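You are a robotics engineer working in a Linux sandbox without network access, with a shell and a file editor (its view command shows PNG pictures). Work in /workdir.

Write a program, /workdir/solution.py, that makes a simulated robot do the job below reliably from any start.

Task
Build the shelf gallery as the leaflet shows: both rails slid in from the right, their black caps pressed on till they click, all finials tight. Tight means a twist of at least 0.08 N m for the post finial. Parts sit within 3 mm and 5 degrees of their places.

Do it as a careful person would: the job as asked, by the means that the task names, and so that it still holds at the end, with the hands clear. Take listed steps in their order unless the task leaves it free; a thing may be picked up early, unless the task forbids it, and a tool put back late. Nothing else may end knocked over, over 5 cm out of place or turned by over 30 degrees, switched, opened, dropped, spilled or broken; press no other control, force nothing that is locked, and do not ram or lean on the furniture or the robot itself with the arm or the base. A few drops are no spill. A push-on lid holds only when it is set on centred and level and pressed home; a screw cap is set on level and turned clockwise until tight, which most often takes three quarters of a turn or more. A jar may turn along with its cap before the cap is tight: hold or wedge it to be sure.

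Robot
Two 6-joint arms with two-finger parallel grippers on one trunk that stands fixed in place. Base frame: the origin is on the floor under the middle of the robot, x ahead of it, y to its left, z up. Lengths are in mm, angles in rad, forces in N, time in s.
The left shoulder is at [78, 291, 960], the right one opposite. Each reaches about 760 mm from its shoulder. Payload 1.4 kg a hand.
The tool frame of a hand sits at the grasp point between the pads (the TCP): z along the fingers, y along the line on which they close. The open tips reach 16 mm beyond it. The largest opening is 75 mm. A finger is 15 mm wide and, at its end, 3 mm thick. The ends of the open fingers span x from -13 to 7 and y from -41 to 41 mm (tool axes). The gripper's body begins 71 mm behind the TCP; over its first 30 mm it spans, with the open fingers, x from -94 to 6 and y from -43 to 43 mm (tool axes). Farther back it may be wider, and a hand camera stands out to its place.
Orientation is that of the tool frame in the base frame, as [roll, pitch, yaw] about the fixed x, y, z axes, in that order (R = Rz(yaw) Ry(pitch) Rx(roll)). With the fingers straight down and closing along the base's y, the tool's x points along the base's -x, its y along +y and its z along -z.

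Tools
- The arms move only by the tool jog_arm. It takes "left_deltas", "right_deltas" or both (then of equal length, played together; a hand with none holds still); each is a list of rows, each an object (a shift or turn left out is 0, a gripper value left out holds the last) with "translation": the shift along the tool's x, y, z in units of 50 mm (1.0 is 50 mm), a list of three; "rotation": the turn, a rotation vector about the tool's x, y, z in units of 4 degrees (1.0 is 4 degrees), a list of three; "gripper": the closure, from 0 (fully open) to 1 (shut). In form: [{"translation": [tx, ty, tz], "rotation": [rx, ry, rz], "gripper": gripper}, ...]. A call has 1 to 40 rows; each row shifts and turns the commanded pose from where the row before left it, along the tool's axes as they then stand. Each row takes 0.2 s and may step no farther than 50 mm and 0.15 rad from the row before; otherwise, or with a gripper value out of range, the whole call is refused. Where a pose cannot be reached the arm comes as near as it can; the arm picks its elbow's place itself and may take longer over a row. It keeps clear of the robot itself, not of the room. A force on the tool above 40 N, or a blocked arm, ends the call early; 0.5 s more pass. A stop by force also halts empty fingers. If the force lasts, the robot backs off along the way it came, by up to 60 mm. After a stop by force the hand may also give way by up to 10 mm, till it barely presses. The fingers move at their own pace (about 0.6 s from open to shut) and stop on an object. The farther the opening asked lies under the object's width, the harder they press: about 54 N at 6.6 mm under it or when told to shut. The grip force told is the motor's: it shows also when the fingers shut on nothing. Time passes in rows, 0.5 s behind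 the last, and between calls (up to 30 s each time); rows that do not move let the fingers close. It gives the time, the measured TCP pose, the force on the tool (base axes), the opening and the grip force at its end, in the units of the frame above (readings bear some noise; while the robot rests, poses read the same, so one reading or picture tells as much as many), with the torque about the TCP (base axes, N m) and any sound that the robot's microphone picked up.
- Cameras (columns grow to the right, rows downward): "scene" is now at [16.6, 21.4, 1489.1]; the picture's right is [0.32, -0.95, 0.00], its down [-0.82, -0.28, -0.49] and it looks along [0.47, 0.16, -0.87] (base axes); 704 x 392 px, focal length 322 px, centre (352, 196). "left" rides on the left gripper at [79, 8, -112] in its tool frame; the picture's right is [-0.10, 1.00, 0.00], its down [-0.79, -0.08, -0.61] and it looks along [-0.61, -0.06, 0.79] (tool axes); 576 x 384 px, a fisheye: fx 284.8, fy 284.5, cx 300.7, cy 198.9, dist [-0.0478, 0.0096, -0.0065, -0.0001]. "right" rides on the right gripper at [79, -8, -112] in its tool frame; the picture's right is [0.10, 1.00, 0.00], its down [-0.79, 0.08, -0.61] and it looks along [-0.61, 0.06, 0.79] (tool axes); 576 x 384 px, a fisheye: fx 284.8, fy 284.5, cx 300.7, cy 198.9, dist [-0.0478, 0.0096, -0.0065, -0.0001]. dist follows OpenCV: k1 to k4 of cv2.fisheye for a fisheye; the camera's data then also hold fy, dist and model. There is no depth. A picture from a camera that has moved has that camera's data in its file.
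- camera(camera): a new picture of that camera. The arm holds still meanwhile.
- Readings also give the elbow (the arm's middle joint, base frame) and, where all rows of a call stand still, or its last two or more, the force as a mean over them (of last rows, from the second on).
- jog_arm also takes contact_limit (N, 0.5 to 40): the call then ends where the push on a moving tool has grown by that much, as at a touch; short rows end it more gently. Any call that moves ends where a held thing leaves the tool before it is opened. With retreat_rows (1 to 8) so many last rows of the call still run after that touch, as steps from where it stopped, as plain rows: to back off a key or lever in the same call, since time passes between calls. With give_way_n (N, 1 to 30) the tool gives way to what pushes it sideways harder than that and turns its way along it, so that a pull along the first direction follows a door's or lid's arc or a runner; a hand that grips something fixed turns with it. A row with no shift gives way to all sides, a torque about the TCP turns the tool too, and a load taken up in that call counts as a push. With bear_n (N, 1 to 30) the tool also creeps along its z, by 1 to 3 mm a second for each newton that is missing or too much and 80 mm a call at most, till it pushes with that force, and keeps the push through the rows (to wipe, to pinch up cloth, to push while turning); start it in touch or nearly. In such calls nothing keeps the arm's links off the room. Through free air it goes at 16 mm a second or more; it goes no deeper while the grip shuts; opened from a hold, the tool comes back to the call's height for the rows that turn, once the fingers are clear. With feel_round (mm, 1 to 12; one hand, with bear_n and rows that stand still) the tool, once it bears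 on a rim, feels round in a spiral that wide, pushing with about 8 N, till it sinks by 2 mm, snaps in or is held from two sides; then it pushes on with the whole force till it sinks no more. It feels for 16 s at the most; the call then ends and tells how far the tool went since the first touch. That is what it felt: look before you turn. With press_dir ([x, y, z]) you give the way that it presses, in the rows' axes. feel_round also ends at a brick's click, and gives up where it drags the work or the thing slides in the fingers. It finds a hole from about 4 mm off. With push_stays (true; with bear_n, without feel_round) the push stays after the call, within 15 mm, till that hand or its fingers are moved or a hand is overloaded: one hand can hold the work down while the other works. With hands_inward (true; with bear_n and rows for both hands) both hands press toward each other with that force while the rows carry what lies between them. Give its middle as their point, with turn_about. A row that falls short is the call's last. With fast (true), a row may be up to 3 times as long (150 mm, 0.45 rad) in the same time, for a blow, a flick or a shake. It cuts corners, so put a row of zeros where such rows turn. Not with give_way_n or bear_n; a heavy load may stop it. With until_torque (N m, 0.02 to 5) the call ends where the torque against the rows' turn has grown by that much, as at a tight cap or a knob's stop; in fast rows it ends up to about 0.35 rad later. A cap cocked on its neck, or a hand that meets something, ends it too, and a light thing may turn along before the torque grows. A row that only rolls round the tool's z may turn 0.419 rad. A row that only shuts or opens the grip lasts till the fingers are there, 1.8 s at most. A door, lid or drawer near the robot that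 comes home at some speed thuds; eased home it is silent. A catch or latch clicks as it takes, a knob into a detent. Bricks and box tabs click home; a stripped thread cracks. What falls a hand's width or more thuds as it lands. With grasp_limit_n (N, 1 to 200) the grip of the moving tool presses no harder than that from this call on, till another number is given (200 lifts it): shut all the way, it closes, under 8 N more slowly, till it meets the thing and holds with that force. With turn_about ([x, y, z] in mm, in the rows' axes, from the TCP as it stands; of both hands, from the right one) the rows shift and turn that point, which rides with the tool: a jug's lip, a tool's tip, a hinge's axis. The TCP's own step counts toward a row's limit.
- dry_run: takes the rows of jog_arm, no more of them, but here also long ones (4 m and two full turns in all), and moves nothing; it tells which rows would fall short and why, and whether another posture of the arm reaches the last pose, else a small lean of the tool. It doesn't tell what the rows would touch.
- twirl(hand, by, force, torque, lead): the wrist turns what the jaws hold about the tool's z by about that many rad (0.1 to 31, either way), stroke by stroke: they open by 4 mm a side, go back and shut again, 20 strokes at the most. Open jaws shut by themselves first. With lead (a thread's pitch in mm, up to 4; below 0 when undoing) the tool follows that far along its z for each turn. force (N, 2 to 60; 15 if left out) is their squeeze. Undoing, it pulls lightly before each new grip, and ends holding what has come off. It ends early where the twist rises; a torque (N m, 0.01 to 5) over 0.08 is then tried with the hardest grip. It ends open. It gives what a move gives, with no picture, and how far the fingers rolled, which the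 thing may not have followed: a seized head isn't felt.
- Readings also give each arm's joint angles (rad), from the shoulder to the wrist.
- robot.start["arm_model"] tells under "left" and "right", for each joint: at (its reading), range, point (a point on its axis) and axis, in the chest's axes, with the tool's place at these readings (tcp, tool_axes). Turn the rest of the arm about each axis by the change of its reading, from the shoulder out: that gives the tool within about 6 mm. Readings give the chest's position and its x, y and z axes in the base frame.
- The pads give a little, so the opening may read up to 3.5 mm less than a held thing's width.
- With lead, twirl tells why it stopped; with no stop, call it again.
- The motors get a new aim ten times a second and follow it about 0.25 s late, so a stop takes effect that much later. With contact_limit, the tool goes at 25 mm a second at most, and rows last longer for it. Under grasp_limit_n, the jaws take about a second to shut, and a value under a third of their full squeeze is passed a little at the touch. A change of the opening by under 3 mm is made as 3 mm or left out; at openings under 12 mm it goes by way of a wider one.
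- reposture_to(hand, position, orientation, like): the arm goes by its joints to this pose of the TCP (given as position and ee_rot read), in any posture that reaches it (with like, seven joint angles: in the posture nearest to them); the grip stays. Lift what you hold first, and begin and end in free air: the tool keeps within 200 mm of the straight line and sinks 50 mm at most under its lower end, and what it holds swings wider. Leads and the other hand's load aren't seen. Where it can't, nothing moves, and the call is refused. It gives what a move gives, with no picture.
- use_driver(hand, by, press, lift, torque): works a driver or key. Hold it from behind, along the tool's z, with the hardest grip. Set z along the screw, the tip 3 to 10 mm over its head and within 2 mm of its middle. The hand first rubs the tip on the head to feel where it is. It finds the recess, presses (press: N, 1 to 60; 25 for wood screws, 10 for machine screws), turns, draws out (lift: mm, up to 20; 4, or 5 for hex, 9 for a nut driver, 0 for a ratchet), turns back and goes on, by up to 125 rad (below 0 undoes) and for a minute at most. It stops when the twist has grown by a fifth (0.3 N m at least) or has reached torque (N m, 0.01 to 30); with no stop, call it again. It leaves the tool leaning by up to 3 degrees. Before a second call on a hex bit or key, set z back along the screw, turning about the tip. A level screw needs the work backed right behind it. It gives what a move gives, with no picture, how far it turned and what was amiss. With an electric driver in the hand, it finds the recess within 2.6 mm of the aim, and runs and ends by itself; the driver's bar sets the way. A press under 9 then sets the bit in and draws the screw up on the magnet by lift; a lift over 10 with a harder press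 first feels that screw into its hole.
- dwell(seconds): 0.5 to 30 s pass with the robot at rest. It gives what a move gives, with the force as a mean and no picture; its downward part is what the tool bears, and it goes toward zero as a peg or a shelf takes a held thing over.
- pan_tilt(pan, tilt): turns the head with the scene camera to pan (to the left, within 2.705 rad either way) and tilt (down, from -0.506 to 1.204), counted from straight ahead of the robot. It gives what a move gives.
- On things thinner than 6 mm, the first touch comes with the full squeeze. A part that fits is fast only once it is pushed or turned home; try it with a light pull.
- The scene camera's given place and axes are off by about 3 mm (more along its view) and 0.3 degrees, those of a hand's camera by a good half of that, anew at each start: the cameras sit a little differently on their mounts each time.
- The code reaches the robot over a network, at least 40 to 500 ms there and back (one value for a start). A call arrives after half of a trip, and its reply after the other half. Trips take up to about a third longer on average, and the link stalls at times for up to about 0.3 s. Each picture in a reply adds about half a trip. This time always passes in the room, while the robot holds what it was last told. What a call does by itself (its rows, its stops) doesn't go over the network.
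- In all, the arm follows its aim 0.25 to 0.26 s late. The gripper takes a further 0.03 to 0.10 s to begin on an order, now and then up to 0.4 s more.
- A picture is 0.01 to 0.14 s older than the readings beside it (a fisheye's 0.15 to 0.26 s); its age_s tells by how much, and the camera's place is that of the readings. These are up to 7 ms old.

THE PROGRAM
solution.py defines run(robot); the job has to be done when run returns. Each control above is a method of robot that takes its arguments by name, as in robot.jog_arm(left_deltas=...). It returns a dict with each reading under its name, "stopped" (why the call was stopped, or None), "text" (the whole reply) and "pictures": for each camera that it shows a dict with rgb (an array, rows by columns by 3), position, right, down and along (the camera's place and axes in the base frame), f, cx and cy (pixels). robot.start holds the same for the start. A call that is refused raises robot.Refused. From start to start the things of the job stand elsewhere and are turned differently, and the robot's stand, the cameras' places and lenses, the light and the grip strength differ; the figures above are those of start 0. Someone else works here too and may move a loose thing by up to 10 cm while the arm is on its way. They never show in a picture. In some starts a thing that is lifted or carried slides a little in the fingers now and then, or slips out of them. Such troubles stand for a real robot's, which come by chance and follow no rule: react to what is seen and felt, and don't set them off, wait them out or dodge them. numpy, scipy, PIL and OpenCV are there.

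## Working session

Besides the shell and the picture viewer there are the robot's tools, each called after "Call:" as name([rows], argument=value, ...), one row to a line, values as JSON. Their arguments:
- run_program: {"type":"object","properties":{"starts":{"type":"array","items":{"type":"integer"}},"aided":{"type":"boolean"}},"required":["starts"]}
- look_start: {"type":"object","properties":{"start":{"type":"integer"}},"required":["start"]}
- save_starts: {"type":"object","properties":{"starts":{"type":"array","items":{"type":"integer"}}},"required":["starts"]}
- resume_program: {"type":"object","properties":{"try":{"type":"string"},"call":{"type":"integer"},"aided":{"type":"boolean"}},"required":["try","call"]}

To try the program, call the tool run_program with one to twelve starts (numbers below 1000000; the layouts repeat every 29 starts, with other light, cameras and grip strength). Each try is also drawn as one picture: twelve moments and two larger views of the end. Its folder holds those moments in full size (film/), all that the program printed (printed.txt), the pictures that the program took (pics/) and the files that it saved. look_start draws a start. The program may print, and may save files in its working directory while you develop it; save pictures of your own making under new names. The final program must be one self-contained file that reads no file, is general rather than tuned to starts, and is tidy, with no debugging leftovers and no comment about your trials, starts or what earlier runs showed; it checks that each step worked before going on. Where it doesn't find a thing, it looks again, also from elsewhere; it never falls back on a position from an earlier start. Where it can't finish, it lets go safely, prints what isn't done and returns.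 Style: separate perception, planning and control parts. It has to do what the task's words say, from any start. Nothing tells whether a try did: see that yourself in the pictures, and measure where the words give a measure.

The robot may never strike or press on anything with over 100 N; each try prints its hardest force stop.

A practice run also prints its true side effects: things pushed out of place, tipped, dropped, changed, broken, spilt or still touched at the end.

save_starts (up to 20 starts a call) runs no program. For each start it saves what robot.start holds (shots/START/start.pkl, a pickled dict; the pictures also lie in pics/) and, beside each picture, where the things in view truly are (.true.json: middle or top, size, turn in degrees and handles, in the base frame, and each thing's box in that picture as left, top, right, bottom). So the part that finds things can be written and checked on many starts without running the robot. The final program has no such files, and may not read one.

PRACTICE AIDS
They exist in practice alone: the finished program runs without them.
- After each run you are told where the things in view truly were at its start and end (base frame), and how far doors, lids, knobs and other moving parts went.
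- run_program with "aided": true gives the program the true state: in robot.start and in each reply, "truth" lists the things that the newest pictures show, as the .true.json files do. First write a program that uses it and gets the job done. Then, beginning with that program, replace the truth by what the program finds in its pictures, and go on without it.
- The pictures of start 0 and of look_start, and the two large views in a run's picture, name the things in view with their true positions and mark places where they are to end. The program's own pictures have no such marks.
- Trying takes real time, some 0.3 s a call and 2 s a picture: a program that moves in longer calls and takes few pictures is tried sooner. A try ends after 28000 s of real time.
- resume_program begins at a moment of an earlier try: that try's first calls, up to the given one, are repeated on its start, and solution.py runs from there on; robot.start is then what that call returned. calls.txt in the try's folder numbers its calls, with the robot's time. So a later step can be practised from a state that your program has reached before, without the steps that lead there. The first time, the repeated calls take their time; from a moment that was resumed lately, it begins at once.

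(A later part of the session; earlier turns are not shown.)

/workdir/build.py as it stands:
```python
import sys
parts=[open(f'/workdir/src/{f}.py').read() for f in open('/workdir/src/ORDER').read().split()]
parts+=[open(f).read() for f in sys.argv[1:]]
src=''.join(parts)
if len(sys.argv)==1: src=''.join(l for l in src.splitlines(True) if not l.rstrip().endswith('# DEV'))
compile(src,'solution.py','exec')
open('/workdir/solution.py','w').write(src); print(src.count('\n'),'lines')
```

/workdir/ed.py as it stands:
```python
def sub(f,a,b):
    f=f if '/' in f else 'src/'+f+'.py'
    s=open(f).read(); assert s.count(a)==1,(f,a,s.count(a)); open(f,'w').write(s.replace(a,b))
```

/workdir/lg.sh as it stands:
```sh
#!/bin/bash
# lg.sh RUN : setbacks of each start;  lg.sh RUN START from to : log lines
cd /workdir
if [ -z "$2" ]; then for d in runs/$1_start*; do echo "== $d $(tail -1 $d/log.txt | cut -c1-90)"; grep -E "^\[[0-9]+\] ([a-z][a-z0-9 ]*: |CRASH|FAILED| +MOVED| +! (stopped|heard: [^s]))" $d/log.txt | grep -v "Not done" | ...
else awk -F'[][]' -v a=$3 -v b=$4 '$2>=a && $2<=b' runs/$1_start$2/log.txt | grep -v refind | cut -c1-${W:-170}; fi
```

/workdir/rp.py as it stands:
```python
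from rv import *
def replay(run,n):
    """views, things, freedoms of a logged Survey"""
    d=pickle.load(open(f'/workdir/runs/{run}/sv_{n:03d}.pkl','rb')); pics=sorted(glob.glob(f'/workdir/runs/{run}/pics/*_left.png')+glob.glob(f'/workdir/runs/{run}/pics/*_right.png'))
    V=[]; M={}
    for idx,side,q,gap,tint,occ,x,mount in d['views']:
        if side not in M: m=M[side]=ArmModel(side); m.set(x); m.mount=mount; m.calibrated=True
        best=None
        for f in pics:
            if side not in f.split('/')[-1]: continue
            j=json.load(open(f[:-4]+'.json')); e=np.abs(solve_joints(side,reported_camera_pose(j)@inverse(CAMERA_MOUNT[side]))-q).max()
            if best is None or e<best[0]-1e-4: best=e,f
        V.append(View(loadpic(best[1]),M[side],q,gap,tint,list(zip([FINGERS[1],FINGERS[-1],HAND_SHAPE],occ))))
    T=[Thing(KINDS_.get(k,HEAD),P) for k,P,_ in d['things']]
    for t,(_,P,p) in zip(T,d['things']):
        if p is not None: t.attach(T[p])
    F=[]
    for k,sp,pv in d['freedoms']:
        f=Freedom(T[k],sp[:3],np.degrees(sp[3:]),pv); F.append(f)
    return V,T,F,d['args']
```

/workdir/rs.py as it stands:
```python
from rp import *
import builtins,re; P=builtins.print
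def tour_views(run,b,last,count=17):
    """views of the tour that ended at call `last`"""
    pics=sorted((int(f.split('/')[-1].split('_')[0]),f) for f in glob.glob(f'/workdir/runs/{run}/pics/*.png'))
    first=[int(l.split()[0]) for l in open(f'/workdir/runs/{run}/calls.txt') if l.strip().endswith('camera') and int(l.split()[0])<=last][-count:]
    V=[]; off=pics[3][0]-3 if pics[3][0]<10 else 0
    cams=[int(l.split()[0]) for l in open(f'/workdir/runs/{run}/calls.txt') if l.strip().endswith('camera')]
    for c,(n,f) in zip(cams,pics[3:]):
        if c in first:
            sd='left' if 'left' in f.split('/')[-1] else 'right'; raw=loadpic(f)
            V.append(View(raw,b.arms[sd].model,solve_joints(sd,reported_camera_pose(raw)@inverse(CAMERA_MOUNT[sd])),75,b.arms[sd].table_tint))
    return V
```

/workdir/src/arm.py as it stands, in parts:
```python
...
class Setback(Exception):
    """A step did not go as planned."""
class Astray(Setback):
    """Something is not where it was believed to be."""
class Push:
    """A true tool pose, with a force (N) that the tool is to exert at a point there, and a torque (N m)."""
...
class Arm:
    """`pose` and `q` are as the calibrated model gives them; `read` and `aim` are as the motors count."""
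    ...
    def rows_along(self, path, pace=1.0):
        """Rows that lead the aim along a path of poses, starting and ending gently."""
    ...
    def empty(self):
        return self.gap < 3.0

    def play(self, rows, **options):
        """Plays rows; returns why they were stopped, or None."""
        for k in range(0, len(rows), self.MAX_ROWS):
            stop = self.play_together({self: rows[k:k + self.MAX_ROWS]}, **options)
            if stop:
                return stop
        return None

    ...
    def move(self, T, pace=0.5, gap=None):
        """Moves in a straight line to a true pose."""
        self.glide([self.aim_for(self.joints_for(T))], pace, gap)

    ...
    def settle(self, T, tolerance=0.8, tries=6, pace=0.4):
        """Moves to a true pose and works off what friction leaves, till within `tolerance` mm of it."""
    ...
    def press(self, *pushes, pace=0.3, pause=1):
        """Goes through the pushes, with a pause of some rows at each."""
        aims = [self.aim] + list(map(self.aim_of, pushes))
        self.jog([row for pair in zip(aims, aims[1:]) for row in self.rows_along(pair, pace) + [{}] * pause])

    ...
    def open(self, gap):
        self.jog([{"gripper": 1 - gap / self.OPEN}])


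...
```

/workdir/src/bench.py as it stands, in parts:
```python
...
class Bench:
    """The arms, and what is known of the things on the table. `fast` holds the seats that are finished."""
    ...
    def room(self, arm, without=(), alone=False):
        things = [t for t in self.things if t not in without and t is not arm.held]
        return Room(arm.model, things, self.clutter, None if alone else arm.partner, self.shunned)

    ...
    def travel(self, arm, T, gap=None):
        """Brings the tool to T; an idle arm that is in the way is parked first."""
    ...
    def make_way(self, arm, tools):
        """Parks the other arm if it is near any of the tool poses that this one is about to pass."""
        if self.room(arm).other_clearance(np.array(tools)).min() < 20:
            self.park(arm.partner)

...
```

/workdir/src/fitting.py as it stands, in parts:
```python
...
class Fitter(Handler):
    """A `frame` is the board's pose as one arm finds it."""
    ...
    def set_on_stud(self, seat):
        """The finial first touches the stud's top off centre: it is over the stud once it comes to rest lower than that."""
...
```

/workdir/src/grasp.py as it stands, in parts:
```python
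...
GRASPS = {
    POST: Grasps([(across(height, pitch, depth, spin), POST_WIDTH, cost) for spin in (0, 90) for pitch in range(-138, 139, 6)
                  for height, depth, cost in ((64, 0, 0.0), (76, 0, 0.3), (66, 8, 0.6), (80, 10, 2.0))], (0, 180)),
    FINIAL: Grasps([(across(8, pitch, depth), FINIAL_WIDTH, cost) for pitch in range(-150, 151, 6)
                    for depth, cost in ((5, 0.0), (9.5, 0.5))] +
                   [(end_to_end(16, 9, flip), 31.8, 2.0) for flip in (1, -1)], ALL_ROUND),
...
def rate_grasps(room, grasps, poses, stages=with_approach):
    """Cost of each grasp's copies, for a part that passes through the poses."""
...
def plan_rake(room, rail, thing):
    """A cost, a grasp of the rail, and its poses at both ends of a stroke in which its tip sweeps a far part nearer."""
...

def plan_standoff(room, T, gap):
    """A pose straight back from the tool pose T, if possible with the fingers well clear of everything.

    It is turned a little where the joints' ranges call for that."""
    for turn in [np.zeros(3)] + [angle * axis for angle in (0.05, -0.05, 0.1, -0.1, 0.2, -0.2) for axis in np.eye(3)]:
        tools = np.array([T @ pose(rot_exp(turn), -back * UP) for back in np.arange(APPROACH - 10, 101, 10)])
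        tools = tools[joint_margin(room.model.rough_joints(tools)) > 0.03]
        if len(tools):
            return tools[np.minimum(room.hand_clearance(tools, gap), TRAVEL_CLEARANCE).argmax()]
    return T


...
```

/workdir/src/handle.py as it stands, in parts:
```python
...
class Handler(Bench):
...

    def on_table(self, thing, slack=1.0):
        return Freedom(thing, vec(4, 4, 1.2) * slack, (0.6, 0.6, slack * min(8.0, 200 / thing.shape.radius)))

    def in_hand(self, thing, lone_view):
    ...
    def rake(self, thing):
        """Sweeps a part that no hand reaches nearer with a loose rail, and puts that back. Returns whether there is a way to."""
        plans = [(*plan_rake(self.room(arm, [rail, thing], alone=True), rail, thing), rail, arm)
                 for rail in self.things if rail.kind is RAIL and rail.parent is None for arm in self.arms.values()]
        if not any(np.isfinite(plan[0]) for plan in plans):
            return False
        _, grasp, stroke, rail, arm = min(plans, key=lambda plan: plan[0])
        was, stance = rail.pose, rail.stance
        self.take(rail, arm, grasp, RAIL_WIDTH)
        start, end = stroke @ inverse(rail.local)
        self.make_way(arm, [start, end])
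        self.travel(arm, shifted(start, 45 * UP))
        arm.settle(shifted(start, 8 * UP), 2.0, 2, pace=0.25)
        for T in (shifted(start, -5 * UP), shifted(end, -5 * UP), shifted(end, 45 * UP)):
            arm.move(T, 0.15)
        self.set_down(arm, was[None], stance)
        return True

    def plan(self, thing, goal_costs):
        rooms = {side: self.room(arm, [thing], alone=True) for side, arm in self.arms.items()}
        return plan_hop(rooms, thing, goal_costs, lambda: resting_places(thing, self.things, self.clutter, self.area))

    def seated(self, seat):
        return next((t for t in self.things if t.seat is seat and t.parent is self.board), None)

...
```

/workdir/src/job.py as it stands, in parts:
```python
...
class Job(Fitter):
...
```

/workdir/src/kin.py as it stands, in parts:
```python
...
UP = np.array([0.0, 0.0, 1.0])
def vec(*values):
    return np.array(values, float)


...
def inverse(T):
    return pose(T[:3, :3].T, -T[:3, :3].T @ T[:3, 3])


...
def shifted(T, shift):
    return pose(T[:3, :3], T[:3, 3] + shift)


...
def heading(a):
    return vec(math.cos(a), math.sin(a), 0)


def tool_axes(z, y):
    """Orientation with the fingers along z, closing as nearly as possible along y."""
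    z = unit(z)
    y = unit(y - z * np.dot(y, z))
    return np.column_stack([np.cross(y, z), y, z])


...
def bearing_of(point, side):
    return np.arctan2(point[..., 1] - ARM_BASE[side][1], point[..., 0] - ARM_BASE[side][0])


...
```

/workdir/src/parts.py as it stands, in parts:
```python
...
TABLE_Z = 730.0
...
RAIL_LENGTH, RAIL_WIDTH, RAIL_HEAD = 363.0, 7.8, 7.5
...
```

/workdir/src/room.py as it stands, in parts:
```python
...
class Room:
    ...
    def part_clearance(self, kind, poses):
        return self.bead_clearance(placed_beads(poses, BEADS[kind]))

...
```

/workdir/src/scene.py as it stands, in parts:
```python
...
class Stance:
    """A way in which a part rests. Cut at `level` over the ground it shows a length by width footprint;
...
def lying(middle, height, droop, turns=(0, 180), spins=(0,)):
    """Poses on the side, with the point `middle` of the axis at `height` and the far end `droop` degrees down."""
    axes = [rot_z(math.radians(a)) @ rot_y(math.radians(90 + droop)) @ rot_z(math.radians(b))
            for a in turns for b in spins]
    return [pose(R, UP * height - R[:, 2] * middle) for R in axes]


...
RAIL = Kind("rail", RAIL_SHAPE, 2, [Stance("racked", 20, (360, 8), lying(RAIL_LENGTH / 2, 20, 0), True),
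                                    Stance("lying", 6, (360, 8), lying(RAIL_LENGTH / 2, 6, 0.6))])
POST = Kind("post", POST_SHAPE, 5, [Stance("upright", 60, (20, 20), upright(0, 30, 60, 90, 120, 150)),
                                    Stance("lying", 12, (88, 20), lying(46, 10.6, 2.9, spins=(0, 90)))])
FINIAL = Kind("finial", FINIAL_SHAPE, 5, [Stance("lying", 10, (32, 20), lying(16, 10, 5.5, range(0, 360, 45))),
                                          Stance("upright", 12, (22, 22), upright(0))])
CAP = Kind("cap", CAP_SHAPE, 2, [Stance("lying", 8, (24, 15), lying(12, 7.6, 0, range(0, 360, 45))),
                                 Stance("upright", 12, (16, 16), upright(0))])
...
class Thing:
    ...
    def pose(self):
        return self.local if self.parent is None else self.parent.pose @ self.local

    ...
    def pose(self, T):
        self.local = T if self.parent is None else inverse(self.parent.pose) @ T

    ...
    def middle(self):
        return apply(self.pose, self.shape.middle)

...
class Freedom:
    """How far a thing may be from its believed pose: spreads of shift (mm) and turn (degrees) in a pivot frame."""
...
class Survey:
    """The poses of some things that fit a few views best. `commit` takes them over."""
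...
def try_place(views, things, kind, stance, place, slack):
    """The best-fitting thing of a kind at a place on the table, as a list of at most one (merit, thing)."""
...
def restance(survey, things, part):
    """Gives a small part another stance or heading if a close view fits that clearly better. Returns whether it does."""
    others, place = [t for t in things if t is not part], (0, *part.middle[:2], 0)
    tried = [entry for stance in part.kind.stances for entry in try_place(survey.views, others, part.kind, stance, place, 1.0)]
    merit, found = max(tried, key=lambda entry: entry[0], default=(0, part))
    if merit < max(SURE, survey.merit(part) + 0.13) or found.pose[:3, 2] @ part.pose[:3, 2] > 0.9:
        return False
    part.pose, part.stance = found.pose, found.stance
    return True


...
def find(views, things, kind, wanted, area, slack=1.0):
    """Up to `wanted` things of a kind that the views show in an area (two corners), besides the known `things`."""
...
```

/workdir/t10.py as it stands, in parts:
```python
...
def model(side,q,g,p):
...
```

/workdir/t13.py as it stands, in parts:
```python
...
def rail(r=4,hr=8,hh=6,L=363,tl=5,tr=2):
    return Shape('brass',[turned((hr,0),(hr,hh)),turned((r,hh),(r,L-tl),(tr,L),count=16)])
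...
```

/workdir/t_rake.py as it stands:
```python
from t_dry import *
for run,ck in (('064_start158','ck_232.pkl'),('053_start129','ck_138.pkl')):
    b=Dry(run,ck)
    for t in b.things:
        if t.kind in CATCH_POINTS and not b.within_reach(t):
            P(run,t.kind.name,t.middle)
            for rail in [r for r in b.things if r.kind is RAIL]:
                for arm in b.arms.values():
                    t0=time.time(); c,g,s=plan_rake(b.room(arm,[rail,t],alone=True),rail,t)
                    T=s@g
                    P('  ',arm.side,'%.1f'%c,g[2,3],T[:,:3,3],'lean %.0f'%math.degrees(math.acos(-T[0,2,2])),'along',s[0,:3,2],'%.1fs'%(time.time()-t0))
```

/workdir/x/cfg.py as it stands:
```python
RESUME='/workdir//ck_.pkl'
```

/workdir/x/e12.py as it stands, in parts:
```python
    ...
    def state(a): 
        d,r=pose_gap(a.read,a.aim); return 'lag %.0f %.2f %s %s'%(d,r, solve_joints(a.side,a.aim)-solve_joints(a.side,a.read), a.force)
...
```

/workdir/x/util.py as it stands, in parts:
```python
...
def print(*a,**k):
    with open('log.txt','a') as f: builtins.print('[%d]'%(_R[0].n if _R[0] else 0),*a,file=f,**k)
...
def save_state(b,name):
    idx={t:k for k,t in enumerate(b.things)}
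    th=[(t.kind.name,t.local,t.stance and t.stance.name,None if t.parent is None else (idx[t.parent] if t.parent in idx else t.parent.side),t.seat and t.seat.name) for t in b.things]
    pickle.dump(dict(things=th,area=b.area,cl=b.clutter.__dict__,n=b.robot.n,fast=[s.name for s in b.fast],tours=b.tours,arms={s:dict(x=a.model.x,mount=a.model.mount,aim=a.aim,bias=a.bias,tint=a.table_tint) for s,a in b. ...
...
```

```bash
cd /workdir && grep -n -A8 "def tour_views" *.py | head -30; ls runs/064_start163/ck*; sed -n 1,86p src/parts.py; grep -n "" runs/064_start163/calls.txt | sed -n 272,352p | grep camera | wc -l; ls runs/064_start163/pics | sed -n 95,140p | grep png | tr '\n' ' '
```

```text
rs.py:3:def tour_views(run,b,last,count=17):
rs.py-4-    """views of the tour that ended at call `last`"""
rs.py-5-    pics=sorted((int(f.split('/')[-1].split('_')[0]),f) for f in glob.glob(f'/workdir/runs/{run}/pics/*.png'))
rs.py-6-    first=[int(l.split()[0]) for l in open(f'/workdir/runs/{run}/calls.txt') if l.strip().endswith('camera') and int(l.split()[0])<=last][-count:]
rs.py-7-    V=[]; off=pics[3][0]-3 if pics[3][0]<10 else 0
rs.py-8-    cams=[int(l.split()[0]) for l in open(f'/workdir/runs/{run}/calls.txt') if l.strip().endswith('camera')]
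rs.py-9-    for c,(n,f) in zip(cams,pics[3:]):
rs.py-10-        if c in first:
rs.py-11-            sd='left' if 'left' in f.split('/')[-1] else 'right'; raw=loadpic(f)
runs/064_start163/ck_1087.pkl
runs/064_start163/ck_152.pkl
runs/064_start163/ck_185.pkl
runs/064_start163/ck_218.pkl
runs/064_start163/ck_256.pkl
runs/064_start163/ck_36.pkl
runs/064_start163/ck_385.pkl


# ----------------------------------------------------------------------------
# Perception: the kit's parts and the gripper, in their own frames (mm)
# ----------------------------------------------------------------------------
TABLE_Z = 730.0
BOARD_TOP = 24.0
SOCKETS = np.array([(x, -45.0, BOARD_TOP) for x in (-160.0, -80.0, 0.0, 80.0, 160.0)])
TENON, POST_WIDTH, POST_TOP, STUD_TOP = 17.0, 16.0, 87.2, 95.2
POST_HOLES = (38.2, 70.5)
RAIL_LENGTH, RAIL_WIDTH, RAIL_HEAD = 363.0, 7.8, 7.5
CAP_LENGTH, CAP_DEPTH = 24.0, 14.5
FINIAL_WIDTH, THREAD_LENGTH, THREAD_PITCH = 20.4, 6.0, 1.0


def socket_mark(centre, side=12.3):
    return centre + vec((-1, -1, 0), (1, -1, 0), (1, 1, 0), (-1, 1, 0)) * side / 2, UP, DARK_MARK


def hole_mark(sign, height):
    return ring(6.4, 0, 16)[:, [2, 0, 1]] + vec(sign * POST_WIDTH / 2, 0, height), vec(sign, 0, 0), ANY_MARK


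def slab(material, length, width, height, marks=()):
    return Shape(material, [box((-length / 2, length / 2), (-width / 2, width / 2), (0, height))], marks)


# The board's x runs towards the leaflet's right. Posts and finials have z from their foot up, with a post's
# holes along x; a rail has z from its head to its tip, a cap from its mouth to its closed end.
BOARD_SHAPE = slab("board", 400, 140, BOARD_TOP, [socket_mark(s) for s in SOCKETS])
POST_SHAPE = Shape("brass", [square_bar(11.4, 0, TENON), square_bar(23.5, TENON, 20.5),
                             square_bar(POST_WIDTH, 20.5, POST_TOP), turned((2.6, POST_TOP), (2.6, STUD_TOP), count=12)],
                   [hole_mark(s, h) for s in (1, -1) for h in POST_HOLES])
FINIAL_SHAPE = Shape("brass", [turned((10.2, 0), (10.2, 13.2)), ball(9.2, 22.6)], [(ring(4.1, 0, 12), -UP, ANY_MARK)])
RAIL_SHAPE = Shape("brass", [turned((7.8, 0), (7.8, RAIL_HEAD)),
                             turned((3.9, RAIL_HEAD), (3.9, RAIL_LENGTH - 4), (2, RAIL_LENGTH), count=16)])
HEAD_SHAPE = Shape("brass", RAIL_SHAPE.solids[:1])
STUB_SHAPE = Shape("brass", [turned((3.9, -45), (3.9, -5), count=16)])
CAP_SHAPE = Shape("black", [turned((7.6, 0), (7.6, 19.5), (4.7, CAP_LENGTH))])
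HOLDER_SHAPE = slab("wood", 130, 110, 24)
CAP_REST_SHAPE = slab("wood", 90, 40, 9.5)
RAIL_REST_SHAPE = Shape("wood", [box((-110, 110), (-45, 45), (0, 6))] +
                        [box((94 * s, 106 * s), (-42, 42), (6, 17)) for s in (1, -1)])


def finger_shape(sign):
    def level(z, front, back, thickness):
        return [(x, y * sign, z) for x in (front, back) for y in (0, thickness)]
    tip, knee, heel = level(14.5, 6.5, -4.4, 3), level(-11, 6.6, -24.4, 7.2), level(-50, 6.8, -44, 23.1)
    return Shape("black", [Solid(tip + knee), Solid(knee + heel)])


FINGERS = {s: finger_shape(s) for s in (1, -1)}
FINGER_ROOTS = {s: Shape("black", [box((-60, 8), (0, 25 * s), (-66, -48))]) for s in (1, -1)}
SLIDES = {s: Shape("black", [box((-60, 8), (-36 * s, 25 * s), (-70, -62))]) for s in (1, -1)}
PALM = Shape("black", [box((-85, -18), (-50, 50), (-125, -68))])
CAMERA_MOUNT = {side: pose(rot_z(s * 0.0975) @ vec((0, -0.7907, -0.6122), (1, 0, 0), (0, -0.6122, 0.7907)),
                           vec(79.0, s * 7.7, -113.1)) for side, s in (("left", 1), ("right", -1))}


def finger_bodies(gap):
    """The fingers as (shape, pose in tool axes) at an opening."""
    return [(FINGERS[s], pose(p=vec(0, s * gap / 2, 0))) for s in (1, -1)]


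def hand_bodies(side, gap):
    """What its own camera sees of the gripper behind the fingers."""
    at = {s: pose(p=vec(0, s * gap / 2, 0)) for s in (1, -1)}
    near = 1 if side == "left" else -1
    return [(FINGER_ROOTS[1], at[1]), (FINGER_ROOTS[-1], at[-1]), (SLIDES[near], at[near]), (PALM, np.eye(4))]


def silhouette(lens, bodies, grow=0):
    """Mask of the (shape, pose in camera axes) bodies, widened by `grow` pixels."""
    mask = np.zeros((lens.height, lens.width), np.uint8)
    for shape, T in bodies:
        for solid in shape.solids:
            for piece in solid.slices:
                piece = apply(T, piece)
                piece = piece[piece[:, 2] > 5]
                if len(piece) > 2:
                    uv = np.clip(lens.project(piece), -2000, 2000)
                    cv2.fillConvexPoly(mask, cv2.convexHull(np.round(uv * 16).astype(np.int32)), 1, shift=4)
    if grow:
        mask = cv2.dilate(mask, cv2.getStructuringElement(cv2.MORPH_ELLIPSE, (2 * grow + 1, 2 * grow + 1)))
    return mask
17
1109_left.png 1113_left.png 111_left.png 1121_right.png 1125_right.png 1129_right.png 1133_right.png 1137_right.png 1141_right.png 1145_right.png 1149_right.png 115_left.png 120_left.png 124_left.png 129_left.png 133_left.png 137_left.png 142_left.png 150_right.png 154_right.png 158_right.png 163_right.png 167_right.png 
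```

```bash
cd /workdir && python - <<'E'
from ed import sub
sub('scene','''    `poses` are those that the part may have with that footprint on the origin and along x."""

    def __init__(self, name, level, footprint, poses, on_table=False):
        self.name, self.level, self.footprint, self.poses, self.on_table = name, level, footprint, poses, on_table
''','''    `poses` are those that the part may have with that footprint on the origin and along x,
    give or take `play` mm in height and as many degrees of tilt."""

    def __init__(self, name, level, footprint, poses, on_table=False, play=1.5):
        self.name, self.level, self.footprint, self.poses = name, level, footprint, poses
        self.on_table, self.play = on_table, play
''')
sub('scene','''class Kind:
''','''def leaning(middle, radius, slopes, spins=(0,)):
    """Poses with either end on the table and the other one propped up, at each of the slopes (degrees)."""
    return [T for slope in slopes for sign in (1, -1)
            for T in lying(middle, middle * math.sin(math.radians(slope)) + radius, sign * slope, spins=spins)]


class Kind:
''')
sub('scene','''                                    Stance("lying", 6, (360, 8), lying(RAIL_LENGTH / 2, 6, 0.6))])''',
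'''                                    Stance("lying", 6, (360, 8), lying(RAIL_LENGTH / 2, 6, 0.6)),
                                    Stance("leaning", 28, (200, 8), leaning(RAIL_LENGTH / 2, 6, (4, 9)), True, 4.0)])''')
sub('scene','''                                    Stance("lying", 12, (88, 20), lying(46, 10.6, 2.9, spins=(0, 90)))])''',
'''                                    Stance("lying", 12, (88, 20), lying(46, 10.6, 2.9, spins=(0, 90))),
                                    Stance("leaning", 30, (60, 20), leaning(46, 8, (18, 36, 56), (0, 30, 60)), True, 10.0)])''')
sub('scene','''    tilt = 0.3 if kind.top else 1.5
''','''    tilt = 0.3 if kind.top else stance.play
''')
sub('scene','''(5 * slack, 5 * slack, 1.5 * slack), (tilt''','''(5 * slack, 5 * slack, stance.play * slack), (tilt''')
E
grep -n "slack" src/*.py | grep -v "^src/handle"; cat > t_lean.py <<'E'
from rs import *
import time
run='064_start163'; b=state(run,'ck_385.pkl')
tp=try_place
def tp2(views,things,kind,stance,place,slack):
    t0=time.time(); r=tp(views,things,kind,stance,place,slack)
    if stance.name=='leaning' or r and r[0][0]>0.3: P('  ',stance.name,np.array(place),[(round(m,2),t.middle,t.pose[:3,2]*10) for m,t in r],'%.1fs'%(time.time()-t0))
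    return r
import rs; rs.find.__globals__['try_place']=tp2
for last in (463,541,619,697):
    V=tour_views(run,b,last)
    f=find(V,b.things,POST,1,b.area); P(last,[t.middle for t in f])
E
python t_lean.py
```

```text
src/scene.py:349:def try_place(views, things, kind, stance, place, slack):
src/scene.py:353:    swing = min(20.0, 600 * slack / stance.footprint[0])
src/scene.py:360:            freedom = Freedom(thing, (5 * slack, 5 * slack, stance.play * slack), (tilt * slack, tilt * slack, swing))
src/scene.py:361:            survey = Survey(chosen, [freedom], things, (10 * slack, 6, 3.5, 2.5), 5.0)
src/scene.py:398:def find(views, things, kind, wanted, area, slack=1.0):
src/scene.py:415:            tried += try_place(views, list(things) + best(SURE), kind, stance, place, slack)
   upright [  0.4 531.   61.    0. ] [(np.float64(0.45), array([533.5,  61.2, 800.7]), array([-0.,  0., 10.]))] 0.5s
   upright [  0.4 535.  221.    0. ] [(np.float64(0.49), array([536.3, 222.1, 797.1]), array([ 0.1, -0. , 10. ]))] 0.5s
   upright [  0.4 535.  141.    0. ] [(np.float64(0.44), array([533.4, 142.3, 799. ]), array([-0.1,  0.1, 10. ]))] 0.5s
   upright [  0.4 531.  -19.    0. ] [(np.float64(0.47), array([529.7, -20.8, 799.4]), array([ 0.1, -0.1, 10. ]))] 0.5s
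   lying [  0.4 473.  527.    0.7] [(np.float64(0.43), array([474.8, 521.9, 740.7]), array([-6.3, -7.8, -0.5]))] 0.2s
   leaning [  0.6 469.  527.    0.7] [(np.float64(0.84), array([466.9, 524.4, 760.5]), array([-7.1, -5.2,  4.7]))] 1.6s
463 [array([466.9, 524.4, 760.5])]
   upright [  0.4 537.  221.    0. ] [(np.float64(0.48), array([536.5, 222.3, 797.7]), array([ 0., -0., 10.]))] 0.5s
   upright [  0.4 529.  -19.    0. ] [(np.float64(0.5), array([529.6, -18.8, 797.7]), array([-0., -0., 10.]))] 0.5s
   upright [  0.4 531.   61.    0. ] [(np.float64(0.41), array([533.6,  60.2, 801. ]), array([-0.2,  0.1, 10. ]))] 0.5s
   upright [  0.4 533.  141.    0. ] [(np.float64(0.47), array([532.4, 142.2, 798.1]), array([ 0. , -0.1, 10. ]))] 0.5s
   lying [  0.4 477.  527.    0.7] [(np.float64(0.4), array([474.9, 523.3, 741.3]), array([ 7.7,  6.4, -0.5]))] 0.2s
   leaning [  0.6 469.  527.    0.7] [(np.float64(0.86), array([467.6, 523.2, 760.9]), array([-7.2, -5.1,  4.7]))] 1.7s
541 [array([467.6, 523.2, 760.9])]
   upright [  0.4 535.  221.    0. ] [(np.float64(0.48), array([535.5, 221. , 798.1]), array([ 0.1, -0.1, 10. ]))] 0.5s
   upright [  0.4 533.  141.    0. ] [(np.float64(0.48), array([533.7, 142.2, 798.6]), array([-0.1,  0.2, 10. ]))] 0.5s
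   upright [  0.4 531.   61.    0. ] [(np.float64(0.44), array([531.5,  63.6, 799. ]), array([ 0.1,  0. , 10. ]))] 0.5s
   upright [  0.4 529.  -19.    0. ] [(np.float64(0.42), array([528.1, -19. , 798.6]), array([-0., -0., 10.]))] 0.5s
   lying [  0.5 475.  527.    0.7] [(np.float64(0.44), array([473.1, 521.6, 740.8]), array([ 7.4,  6.7, -0.6]))] 0.2s
   leaning [  0.7 469.  525.    0.7] [(np.float64(0.84), array([467.7, 523.4, 760.7]), array([-7.2, -5.1,  4.7]))] 1.7s
619 [array([467.7, 523.4, 760.7])]
   upright [  0.4 537.  221.    0. ] [(np.float64(0.46), array([536.2, 221.7, 798.3]), array([ 0.,  0., 10.]))] 0.5s
   upright [  0.4 531.   61.    0. ] [(np.float64(0.42), array([531.9,  59.3, 799.3]), array([-0.1, -0. , 10. ]))] 0.6s
   upright [  0.4 535.  141.    0. ] [(np.float64(0.46), array([533.8, 141.8, 799.9]), array([-0.1,  0. , 10. ]))] 0.5s
   lying [  0.4 473.  527.    0.7] [(np.float64(0.43), array([473.1, 519.6, 741.8]), array([ 6.6,  7.5, -0.4]))] 0.2s
   leaning [  0.6 469.  525.    0.7] [(np.float64(0.86), array([467. , 523.9, 760.1]), array([-7.2, -5.2,  4.7]))] 1.9s
697 [array([467. , 523.9, 760.1])]
```

```bash
cd /workdir && python - <<'E'
from ed import sub
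sub('scene','def try_place(views, things, kind, stance, place, slack):','def try_place(views, things, kind, stance, place):')
sub('scene','''    swing = min(20.0, 600 * slack / stance.footprint[0])
    tilt = 0.3 if kind.top else stance.play
''','''    tilt, swing = 0.3 if kind.top else stance.play, min(20.0, 600 / stance.footprint[0])
''')
sub('scene','''            freedom = Freedom(thing, (5 * slack, 5 * slack, stance.play * slack), (tilt * slack, tilt * slack, swing))
            survey = Survey(chosen, [freedom], things, (10 * slack, 6, 3.5, 2.5), 5.0)
''','''            survey = Survey(chosen, [Freedom(thing, (5, 5, stance.play), (tilt, tilt, swing))], things, (10, 6, 3.5, 2.5), 5.0)
''')
sub('scene','part.kind, stance, place, 1.0)]','part.kind, stance, place)]')
sub('scene','def find(views, things, kind, wanted, area, slack=1.0):','def find(views, things, kind, wanted, area):')
sub('scene','kind, stance, place, slack)\n','kind, stance, place)\n')
sub('handle','''    def on_table(self, thing, slack=1.0):
        return Freedom(thing, vec(4, 4, 1.2) * slack, (0.6, 0.6, slack * min(8.0, 200 / thing.shape.radius)))
''','''    def on_table(self, thing):
        return Freedom(thing, (4, 4, 1.2), (0.6, 0.6, min(8.0, 200 / thing.shape.radius)))
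''')
E
grep -n "on_table(" src/*.py; cat bx.sh; cat > x/extra.py <<'E'
def EXTRA(robot):
    steps=Job.steps
    Job.steps=lambda s: []
E
./bx.sh runs/064_start158 232
```

```text
src/handle.py:9:    def on_table(self, thing):
src/handle.py:22:        return search([view], self.things, thing, [shifted(thing.pose, s) for s in shifts], lambda: [self.on_table(thing)])
#!/bin/bash
cd /workdir; echo "RESUME='/workdir/$1/ck_$2.pkl'" > x/cfg.py; python build.py x/util.py x/cfg.py x/extra.py
3025 lines
```

Call:
resume_program(try="064_start158", call=232, aided=true)

```text
start 158: the program ran to its end; ended at 473 s after 110 calls; force stops 0; side effects: gal finial4 on the floor; picture: runs/065_start158/film.png
truly, at the start (base frame, mm): oak shelf board middle [566.0, 155.0, 742.0], turned -91.0 degrees; gallery post middle [561.0, 391.0, 778.0], turned -138.0 degrees; gallery post middle [378.0, 481.0, 778.0], turned -99.0 degrees; gallery post middle [382.0, 273.0, 778.0], turned 94.0 degrees; gallery post middle [456.0, 245.0, 778.0], turned -112.0 degrees; gallery post middle [692.0, 243.0, 778.0], turned -36.0 degrees; gallery rail middle [343.0, 46.0, 750.0], turned -180.0 degrees; gallery rail middle [393.0, 47.0, 750.0], turned -180.0 degrees; post finial middle [683.0, -116.0, 740.0], turned 176.0 degrees; post finial middle [424.0, -212.0, 740.0], turned 57.0 degrees; post finial middle [520.0, -366.0, 740.0], turned 129.0 degrees; post finial middle [684.0, -179.0, 740.0], turned -23.0 degrees; post finial middle [768.0, -297.0, 740.0], turned -98.0 degrees; rail end cap middle [399.0, 335.0, 746.0], turned -170.0 degrees; rail end cap middle [448.0, 344.0, 746.0], turned -170.0 degrees; end cap rest middle [425.0, 340.0, 735.0],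 turned -80.0 degrees
truly, at the end (base frame, mm): oak shelf board middle [566.0, 155.0, 742.0], turned -91.0 degrees; gallery post middle [561.0, 391.0, 778.0], turned -138.0 degrees; gallery post middle [378.0, 481.0, 778.0], turned -99.0 degrees; gallery post middle [382.0, 273.0, 778.0], turned 94.0 degrees; gallery post middle [456.0, 245.0, 778.0], turned -112.0 degrees; gallery post middle [692.0, 243.0, 778.0], turned -36.0 degrees; gallery rail middle [343.0, 47.0, 750.0], turned -179.0 degrees; gallery rail middle [392.0, 47.0, 750.0], turned -180.0 degrees; post finial middle [513.0, -254.0, 740.0], turned 114.0 degrees; post finial middle [424.0, -212.0, 740.0], turned 57.0 degrees; post finial middle [520.0, -366.0, 740.0], turned 129.0 degrees; post finial middle [684.0, -179.0, 740.0], turned -23.0 degrees; post finial middle [291.0, 50.0, 16.0], turned -134.0 degrees; rail end cap middle [399.0, 335.0, 746.0], turned -170.0 degrees; rail end cap middle [448.0, 344.0, 746.0], turned -170.0 degrees; end cap rest middle [425.0, 340.0, 735.0], turned -80.0 degrees
```

```bash
cd /workdir && python - <<'E'
from ed import sub
sub('grasp','''def plan_rake(room, rail, thing):
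    """A cost, a grasp of the rail, and its poses at both ends of a stroke in which its tip sweeps a far part nearer."""
''','''def plan_rake(room, rail, thing, area):
    """A cost, a grasp of the rail, and its poses at both ends of a stroke in which its tip sweeps a far part nearer.

    The part may roll on, so the stroke must not head for the table's edge."""
''')
sub('grasp','''        cost += np.inf if room.part_clearance(RAIL, pose(p=10 * UP) @ stroke).min() < 6 else 0
''','''        beyond = (thing.middle + 200 * inward)[:2]
        if room.part_clearance(RAIL, pose(p=10 * UP) @ stroke).min() < 6 or min(*(beyond - area[0]), *(area[1] - beyond)) < 70:
            cost += np.inf
''')
sub('handle','alone=True), rail, thing), rail, arm)','alone=True), rail, thing, self.area), rail, arm)')
E
sed -i 's/rail,t)$/rail,t,b.area)/' t_rake.py; python t_rake.py | grep -v -A1 "left inf" | grep -A1 right; ./bx.sh runs/064_start158 232
```

```text
   right -0.2 139.29391029825825 [[ 653.5 -518.6  775.7]
 [ 578.6 -400.3  775.7]] lean 40 along [ 0.8  0.5 -0.1] 1.9s
--
   right -0.2 139.29391029825825 [[ 653.5 -518.6  775.7]
 [ 578.6 -400.3  775.7]] lean 40 along [ 0.8  0.5 -0.1] 2.0s
--
   right 0.3 139.29391029825825 [[ 704.4 -410.1  774.9]
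 [ 610.1 -306.6  774.9]] lean 44 along [ 0.7  0.7 -0.1] 1.3s
--
   right 0.3 139.29391029825825 [[ 704.4 -410.1  774.9]
 [ 610.1 -306.6  774.9]] lean 44 along [ 0.7  0.7 -0.1] 1.3s
3029 lines
```

Call:
resume_program(try="064_start158", call=232, aided=true)

```text
start 158: the program ran to its end; ended at 602 s after 205 calls; force stops 0; side effects: none; picture: runs/066_start158/film.png
truly, at the start (base frame, mm): oak shelf board middle [566.0, 155.0, 742.0], turned -91.0 degrees; gallery post middle [561.0, 391.0, 778.0], turned -138.0 degrees; gallery post middle [378.0, 481.0, 778.0], turned -99.0 degrees; gallery post middle [382.0, 273.0, 778.0], turned 94.0 degrees; gallery post middle [456.0, 245.0, 778.0], turned -112.0 degrees; gallery post middle [692.0, 243.0, 778.0], turned -36.0 degrees; gallery rail middle [343.0, 46.0, 750.0], turned -180.0 degrees; gallery rail middle [393.0, 47.0, 750.0], turned -180.0 degrees; post finial middle [683.0, -116.0, 740.0], turned 176.0 degrees; post finial middle [424.0, -212.0, 740.0], turned 57.0 degrees; post finial middle [520.0, -366.0, 740.0], turned 129.0 degrees; post finial middle [684.0, -179.0, 740.0], turned -23.0 degrees; post finial middle [768.0, -297.0, 740.0], turned -98.0 degrees; rail end cap middle [399.0, 335.0, 746.0], turned -170.0 degrees; rail end cap middle [448.0, 344.0, 746.0], turned -170.0 degrees; end cap rest middle [425.0, 340.0, 735.0], turned -80.0 degrees
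truly, at the end (base frame, mm): oak shelf board middle [566.0, 155.0, 742.0], turned -91.0 degrees; gallery post middle [561.0, 391.0, 778.0], turned -138.0 degrees; gallery post middle [378.0, 481.0, 778.0], turned -99.0 degrees; gallery post middle [382.0, 273.0, 778.0], turned 94.0 degrees; gallery post middle [456.0, 245.0, 778.0], turned -112.0 degrees; gallery post middle [692.0, 243.0, 778.0], turned -36.0 degrees; gallery rail middle [342.0, 45.0, 750.0], turned 180.0 degrees; gallery rail middle [391.0, 46.0, 750.0], turned -180.0 degrees; post finial middle [513.0, -254.0, 740.0], turned 114.0 degrees; post finial middle [424.0, -212.0, 740.0], turned 57.0 degrees; post finial middle [520.0, -366.0, 740.0], turned 129.0 degrees; post finial middle [684.0, -179.0, 740.0], turned -23.0 degrees; post finial middle [497.0, -135.0, 740.0], turned 39.0 degrees; rail end cap middle [399.0, 335.0, 746.0], turned -170.0 degrees; rail end cap middle [448.0, 344.0, 746.0], turned -170.0 degrees; end cap rest middle [425.0, 340.0, 735.0], turned -80.0 degrees
```

```bash
cd /workdir && ./lg.sh 066 158 0 999 | grep -v head_ev; cat > x/stress.py <<'E'
def EXTRA(robot):
    import random
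    rng=random.Random(int(abs(robot.start['left_position'][0]*1000+robot.start['right_wrist_force'][0]*77777)))
    left={POST:2,RAIL:1,CAP:2,FINIAL:3}; chance={POST:0.4,RAIL:0.5,CAP:0.5,FINIAL:0.4}
    Job.TRIES=7
    glide=Arm.glide
    def glide2(s,aims,pace=1.0,gap=None):
        who=sys._getframe(1).f_code.co_name
        if s.held is None or who!='swing' or not left[s.held.kind] or rng.random()>chance[s.held.kind]: return glide(s,aims,pace,gap)
        rows=s.rows_along([s.aim]+aims,pace)+[{}]
        k=rng.randrange(len(rows)); left[s.held.kind]-=1
        rows=rows[:k+1]+[{},{},{},{}]; rows[max(k-1,0)]['gripper']=1-(s.gap+6)/75; rows[-2]={'gripper':1.0}
        s.play(rows); s.play([{'gripper':1.0}])
        print('DROP',s.held.kind.name,s.side,'row',k,'at',s.held.middle,'gap',s.gap)
        if s.empty(): raise Astray("the %s slipped out of the fingers"%s.held.kind.name)
        raise Setback('half dropped')
    Arm.glide=glide2
    def ff(s,seat):
        if s.seated(seat) is None: s.set_on_stud(seat)
    Fitter.fit_finial=ff
    sv=Bench.survey
    def sv2(s):
        sv(s); save_state(s,'ck_%d.pkl'%robot.n)
        for t in s.things:
            if t.parent is None and t.stance and t.stance.name=='leaning': print('   leaning',t.kind.name,t.middle,t.pose[:3,2]*10)
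    Bench.survey=sv2
E
echo "RESUME=''" > x/cfg.py; python build.py x/util.py x/cfg.py x/stress.py
```

```text
[232]   take rail racked [339.2  40.1 750.8] right lean 41 (7.8,)
[236]     #1 sight_lying r rail 0.70/74 [-1.9  0.2  0.3  0.1 -0.   0.5] cams
[241]    grip [-1.5 -0.5  0.2  0.2 -0.1  0.3] gap 7.0
[262]   set down rail racked [337.2  38.1 750.8]
[262] gathering: a part had to be raked nearer first
[262] SETBACK in <lambda> gather
[340] SURVEY {'board': 1, 'post holder': 1, 'rail rest': 1, 'cap rest': 1, 'rail': 2, 'post': 5, 'finial': 5, 'cap': 2} board [564.2 149.4] -91.0
[340]   take finial lying [ 776.6 -285.2  739.3] right lean 54 (34.0, 26.0)
[344]     #8 sight_lying r finial 0.83/45 [ 1.   1.3 -0.7 -0.2 -0.1 -4.1] cams
[351]    grip [ 2.3 -3.3  0.9  0.3  0.4  0. ] gap 13.5
[363]   set down finial lying [ 480.  -141.3  739.9]
[437] SURVEY {'board': 1, 'post holder': 1, 'rail rest': 1, 'cap rest': 1, 'rail': 2, 'post': 5, 'finial': 5, 'cap': 2} board [564.4 150.2] -91.1
[437] CRASH Traceback (most recent call last):
3052 lines
```

```bash
cd /workdir && python - <<'E'
import re
s=open('src/grasp.py').read()
a=s.index('def plan_rake'); b=s.index('def plan_standoff')
s=s[:a]+'''def plan_rake(room, rail, thing, area):
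    """A cost, a grasp of the rail, and its poses along a curved stroke in which its tip sweeps a far part nearer.

    The part may roll on, so the stroke must not head for the table's edge."""
    grasps, bearing, plans = GRASPS[RAIL], bearing_of(thing.middle, room.model.side), []
    taking = rate_grasps(room, grasps, [rail.pose]) + grasps.costs[:, None]
    for angle, hand in itertools.product(np.radians([30, 45, 60]), (1, -1)):
        touch, stroke = vec(*thing.middle[:2], TABLE_Z + RAIL_WIDTH / 2), []
        for k, step in enumerate((-thing.shape.radius - 14, 45, 45, 45, 45)):
            along, inward = (heading(bearing + hand * (angle + 0.13 * k + more)) for more in (0, math.pi / 2))
            touch, axes = touch + step * inward, tool_axes(along - 0.14 * UP, inward)
            stroke.append(pose(axes, touch + 40 * along - RAIL_LENGTH * axes[:, 2]))
        stroke, beyond = np.array(stroke), (touch + 60 * inward)[:2]
        cost = rate_grasps(room, grasps, stroke) + taking.min(1, keepdims=True) - 6 * angle
        if room.part_clearance(RAIL, pose(p=10 * UP) @ stroke).min() < 6 or min(*(beyond - area[0]), *(area[1] - beyond)) < 70:
            cost += np.inf
        grasp, spin = np.unravel_index(cost.argmin(), cost.shape)
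        taken = grasps.tools[grasp, taking[grasp].argmin()]
        plans.append((cost.min(), taken, stroke @ grasps.tools[grasp, spin] @ inverse(taken)))
    return min(plans, key=lambda plan: plan[0])


'''+s[b:]
open('src/grasp.py','w').write(s)
from ed import sub
sub('handle','''        start, end = stroke @ inverse(rail.local)
        self.make_way(arm, [start, end])
        self.travel(arm, shifted(start, 45 * UP))
        arm.settle(shifted(start, 8 * UP), 2.0, 2, pace=0.25)
        for T in (shifted(start, -5 * UP), shifted(end, -5 * UP), shifted(end, 45 * UP)):
            arm.move(T, 0.15)
''','''        tools = stroke @ inverse(rail.local)
        self.make_way(arm, tools)
        self.travel(arm, shifted(tools[0], 45 * UP))
        arm.settle(shifted(tools[0], 8 * UP), 2.0, 2, pace=0.25)
        arm.press(*[Push(shifted(T, -5 * UP)) for T in tools], Push(shifted(tools[-1], 45 * UP)), pace=0.15)
''')
E
sed -i "s/T\[:,:3,3\],/T[[0,-1],:3,3].ravel(),/" t_rake.py; python t_rake.py | grep -v "left inf"; ./bx.sh runs/053_start129 138
```

```text
064_start158 finial [ 790.6 -398.7  740.1]
   right -2.1 146.73449531179767 [ 703.2 -549.7  772.6  614.9 -530.6  772.6] lean 47 along [ 0.6  0.8 -0.1] 2.2s
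   right -2.1 146.73449531179767 [ 703.2 -549.7  772.6  614.9 -530.6  772.6] lean 47 along [ 0.6  0.8 -0.1] 2.3s
053_start129 finial [ 819.7 -269.2  739.1]
   right -1.5 141.01306063215108 [ 705.7 -129.6  775.   624.8 -162.7  775. ] lean 43 along [ 0.7 -0.7 -0.1] 1.7s
   right -1.5 144.90739926100798 [ 757.8 -434.3  771.5  668.4 -431.7  771.5] lean 55 along [ 0.5  0.9 -0.1] 1.5s
3029 lines
```

Call:
resume_program(try="053_start129", call=138, aided=true)

```text
start 129: the program ran to its end; ended at 395 s after 109 calls; force stops 0; side effects: none; picture: runs/067_start129/film.png
truly, at the start (base frame, mm): oak shelf board middle [566.0, 155.0, 742.0], turned -91.0 degrees; gallery post middle [561.0, 391.0, 778.0], turned -138.0 degrees; gallery post middle [378.0, 481.0, 778.0], turned -99.0 degrees; gallery post middle [382.0, 273.0, 778.0], turned 94.0 degrees; gallery post middle [456.0, 245.0, 778.0], turned -112.0 degrees; gallery post middle [692.0, 243.0, 778.0], turned -36.0 degrees; gallery rail middle [342.0, 47.0, 750.0], turned -180.0 degrees; gallery rail middle [392.0, 47.0, 750.0], turned -180.0 degrees; post finial middle [683.0, -115.0, 740.0], turned 176.0 degrees; post finial middle [424.0, -212.0, 740.0], turned 57.0 degrees; post finial middle [520.0, -366.0, 740.0], turned 129.0 degrees; post finial middle [684.0, -179.0, 740.0], turned -23.0 degrees; post finial middle [768.0, -297.0, 740.0], turned -98.0 degrees; rail end cap middle [399.0, 336.0, 746.0], turned -170.0 degrees; rail end cap middle [448.0, 344.0, 746.0], turned -170.0 degrees; end cap rest middle [425.0, 340.0, 735.0], turned -80.0 degrees
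truly, at the end (base frame, mm): oak shelf board middle [566.0, 155.0, 742.0], turned -91.0 degrees; gallery post middle [561.0, 391.0, 778.0], turned -138.0 degrees; gallery post middle [378.0, 481.0, 778.0], turned -99.0 degrees; gallery post middle [382.0, 273.0, 778.0], turned 94.0 degrees; gallery post middle [456.0, 245.0, 778.0], turned -112.0 degrees; gallery post middle [692.0, 243.0, 778.0], turned -36.0 degrees; gallery rail middle [341.0, 44.0, 750.0], turned -180.0 degrees; gallery rail middle [391.0, 47.0, 750.0], turned -179.0 degrees; post finial middle [524.0, -244.0, 740.0], turned 99.0 degrees; post finial middle [424.0, -212.0, 740.0], turned 57.0 degrees; post finial middle [520.0, -366.0, 740.0], turned 129.0 degrees; post finial middle [684.0, -179.0, 740.0], turned -23.0 degrees; post finial middle [700.0, -375.0, 740.0], turned -107.0 degrees; rail end cap middle [399.0, 336.0, 746.0], turned -170.0 degrees; rail end cap middle [448.0, 344.0, 746.0], turned -170.0 degrees; end cap rest middle [425.0, 340.0, 735.0], turned -80.0 degrees
```

```bash
cd /workdir; echo "RESUME=''" > x/cfg.py; python build.py x/util.py x/cfg.py x/stress.py
```

```text
3052 lines
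```

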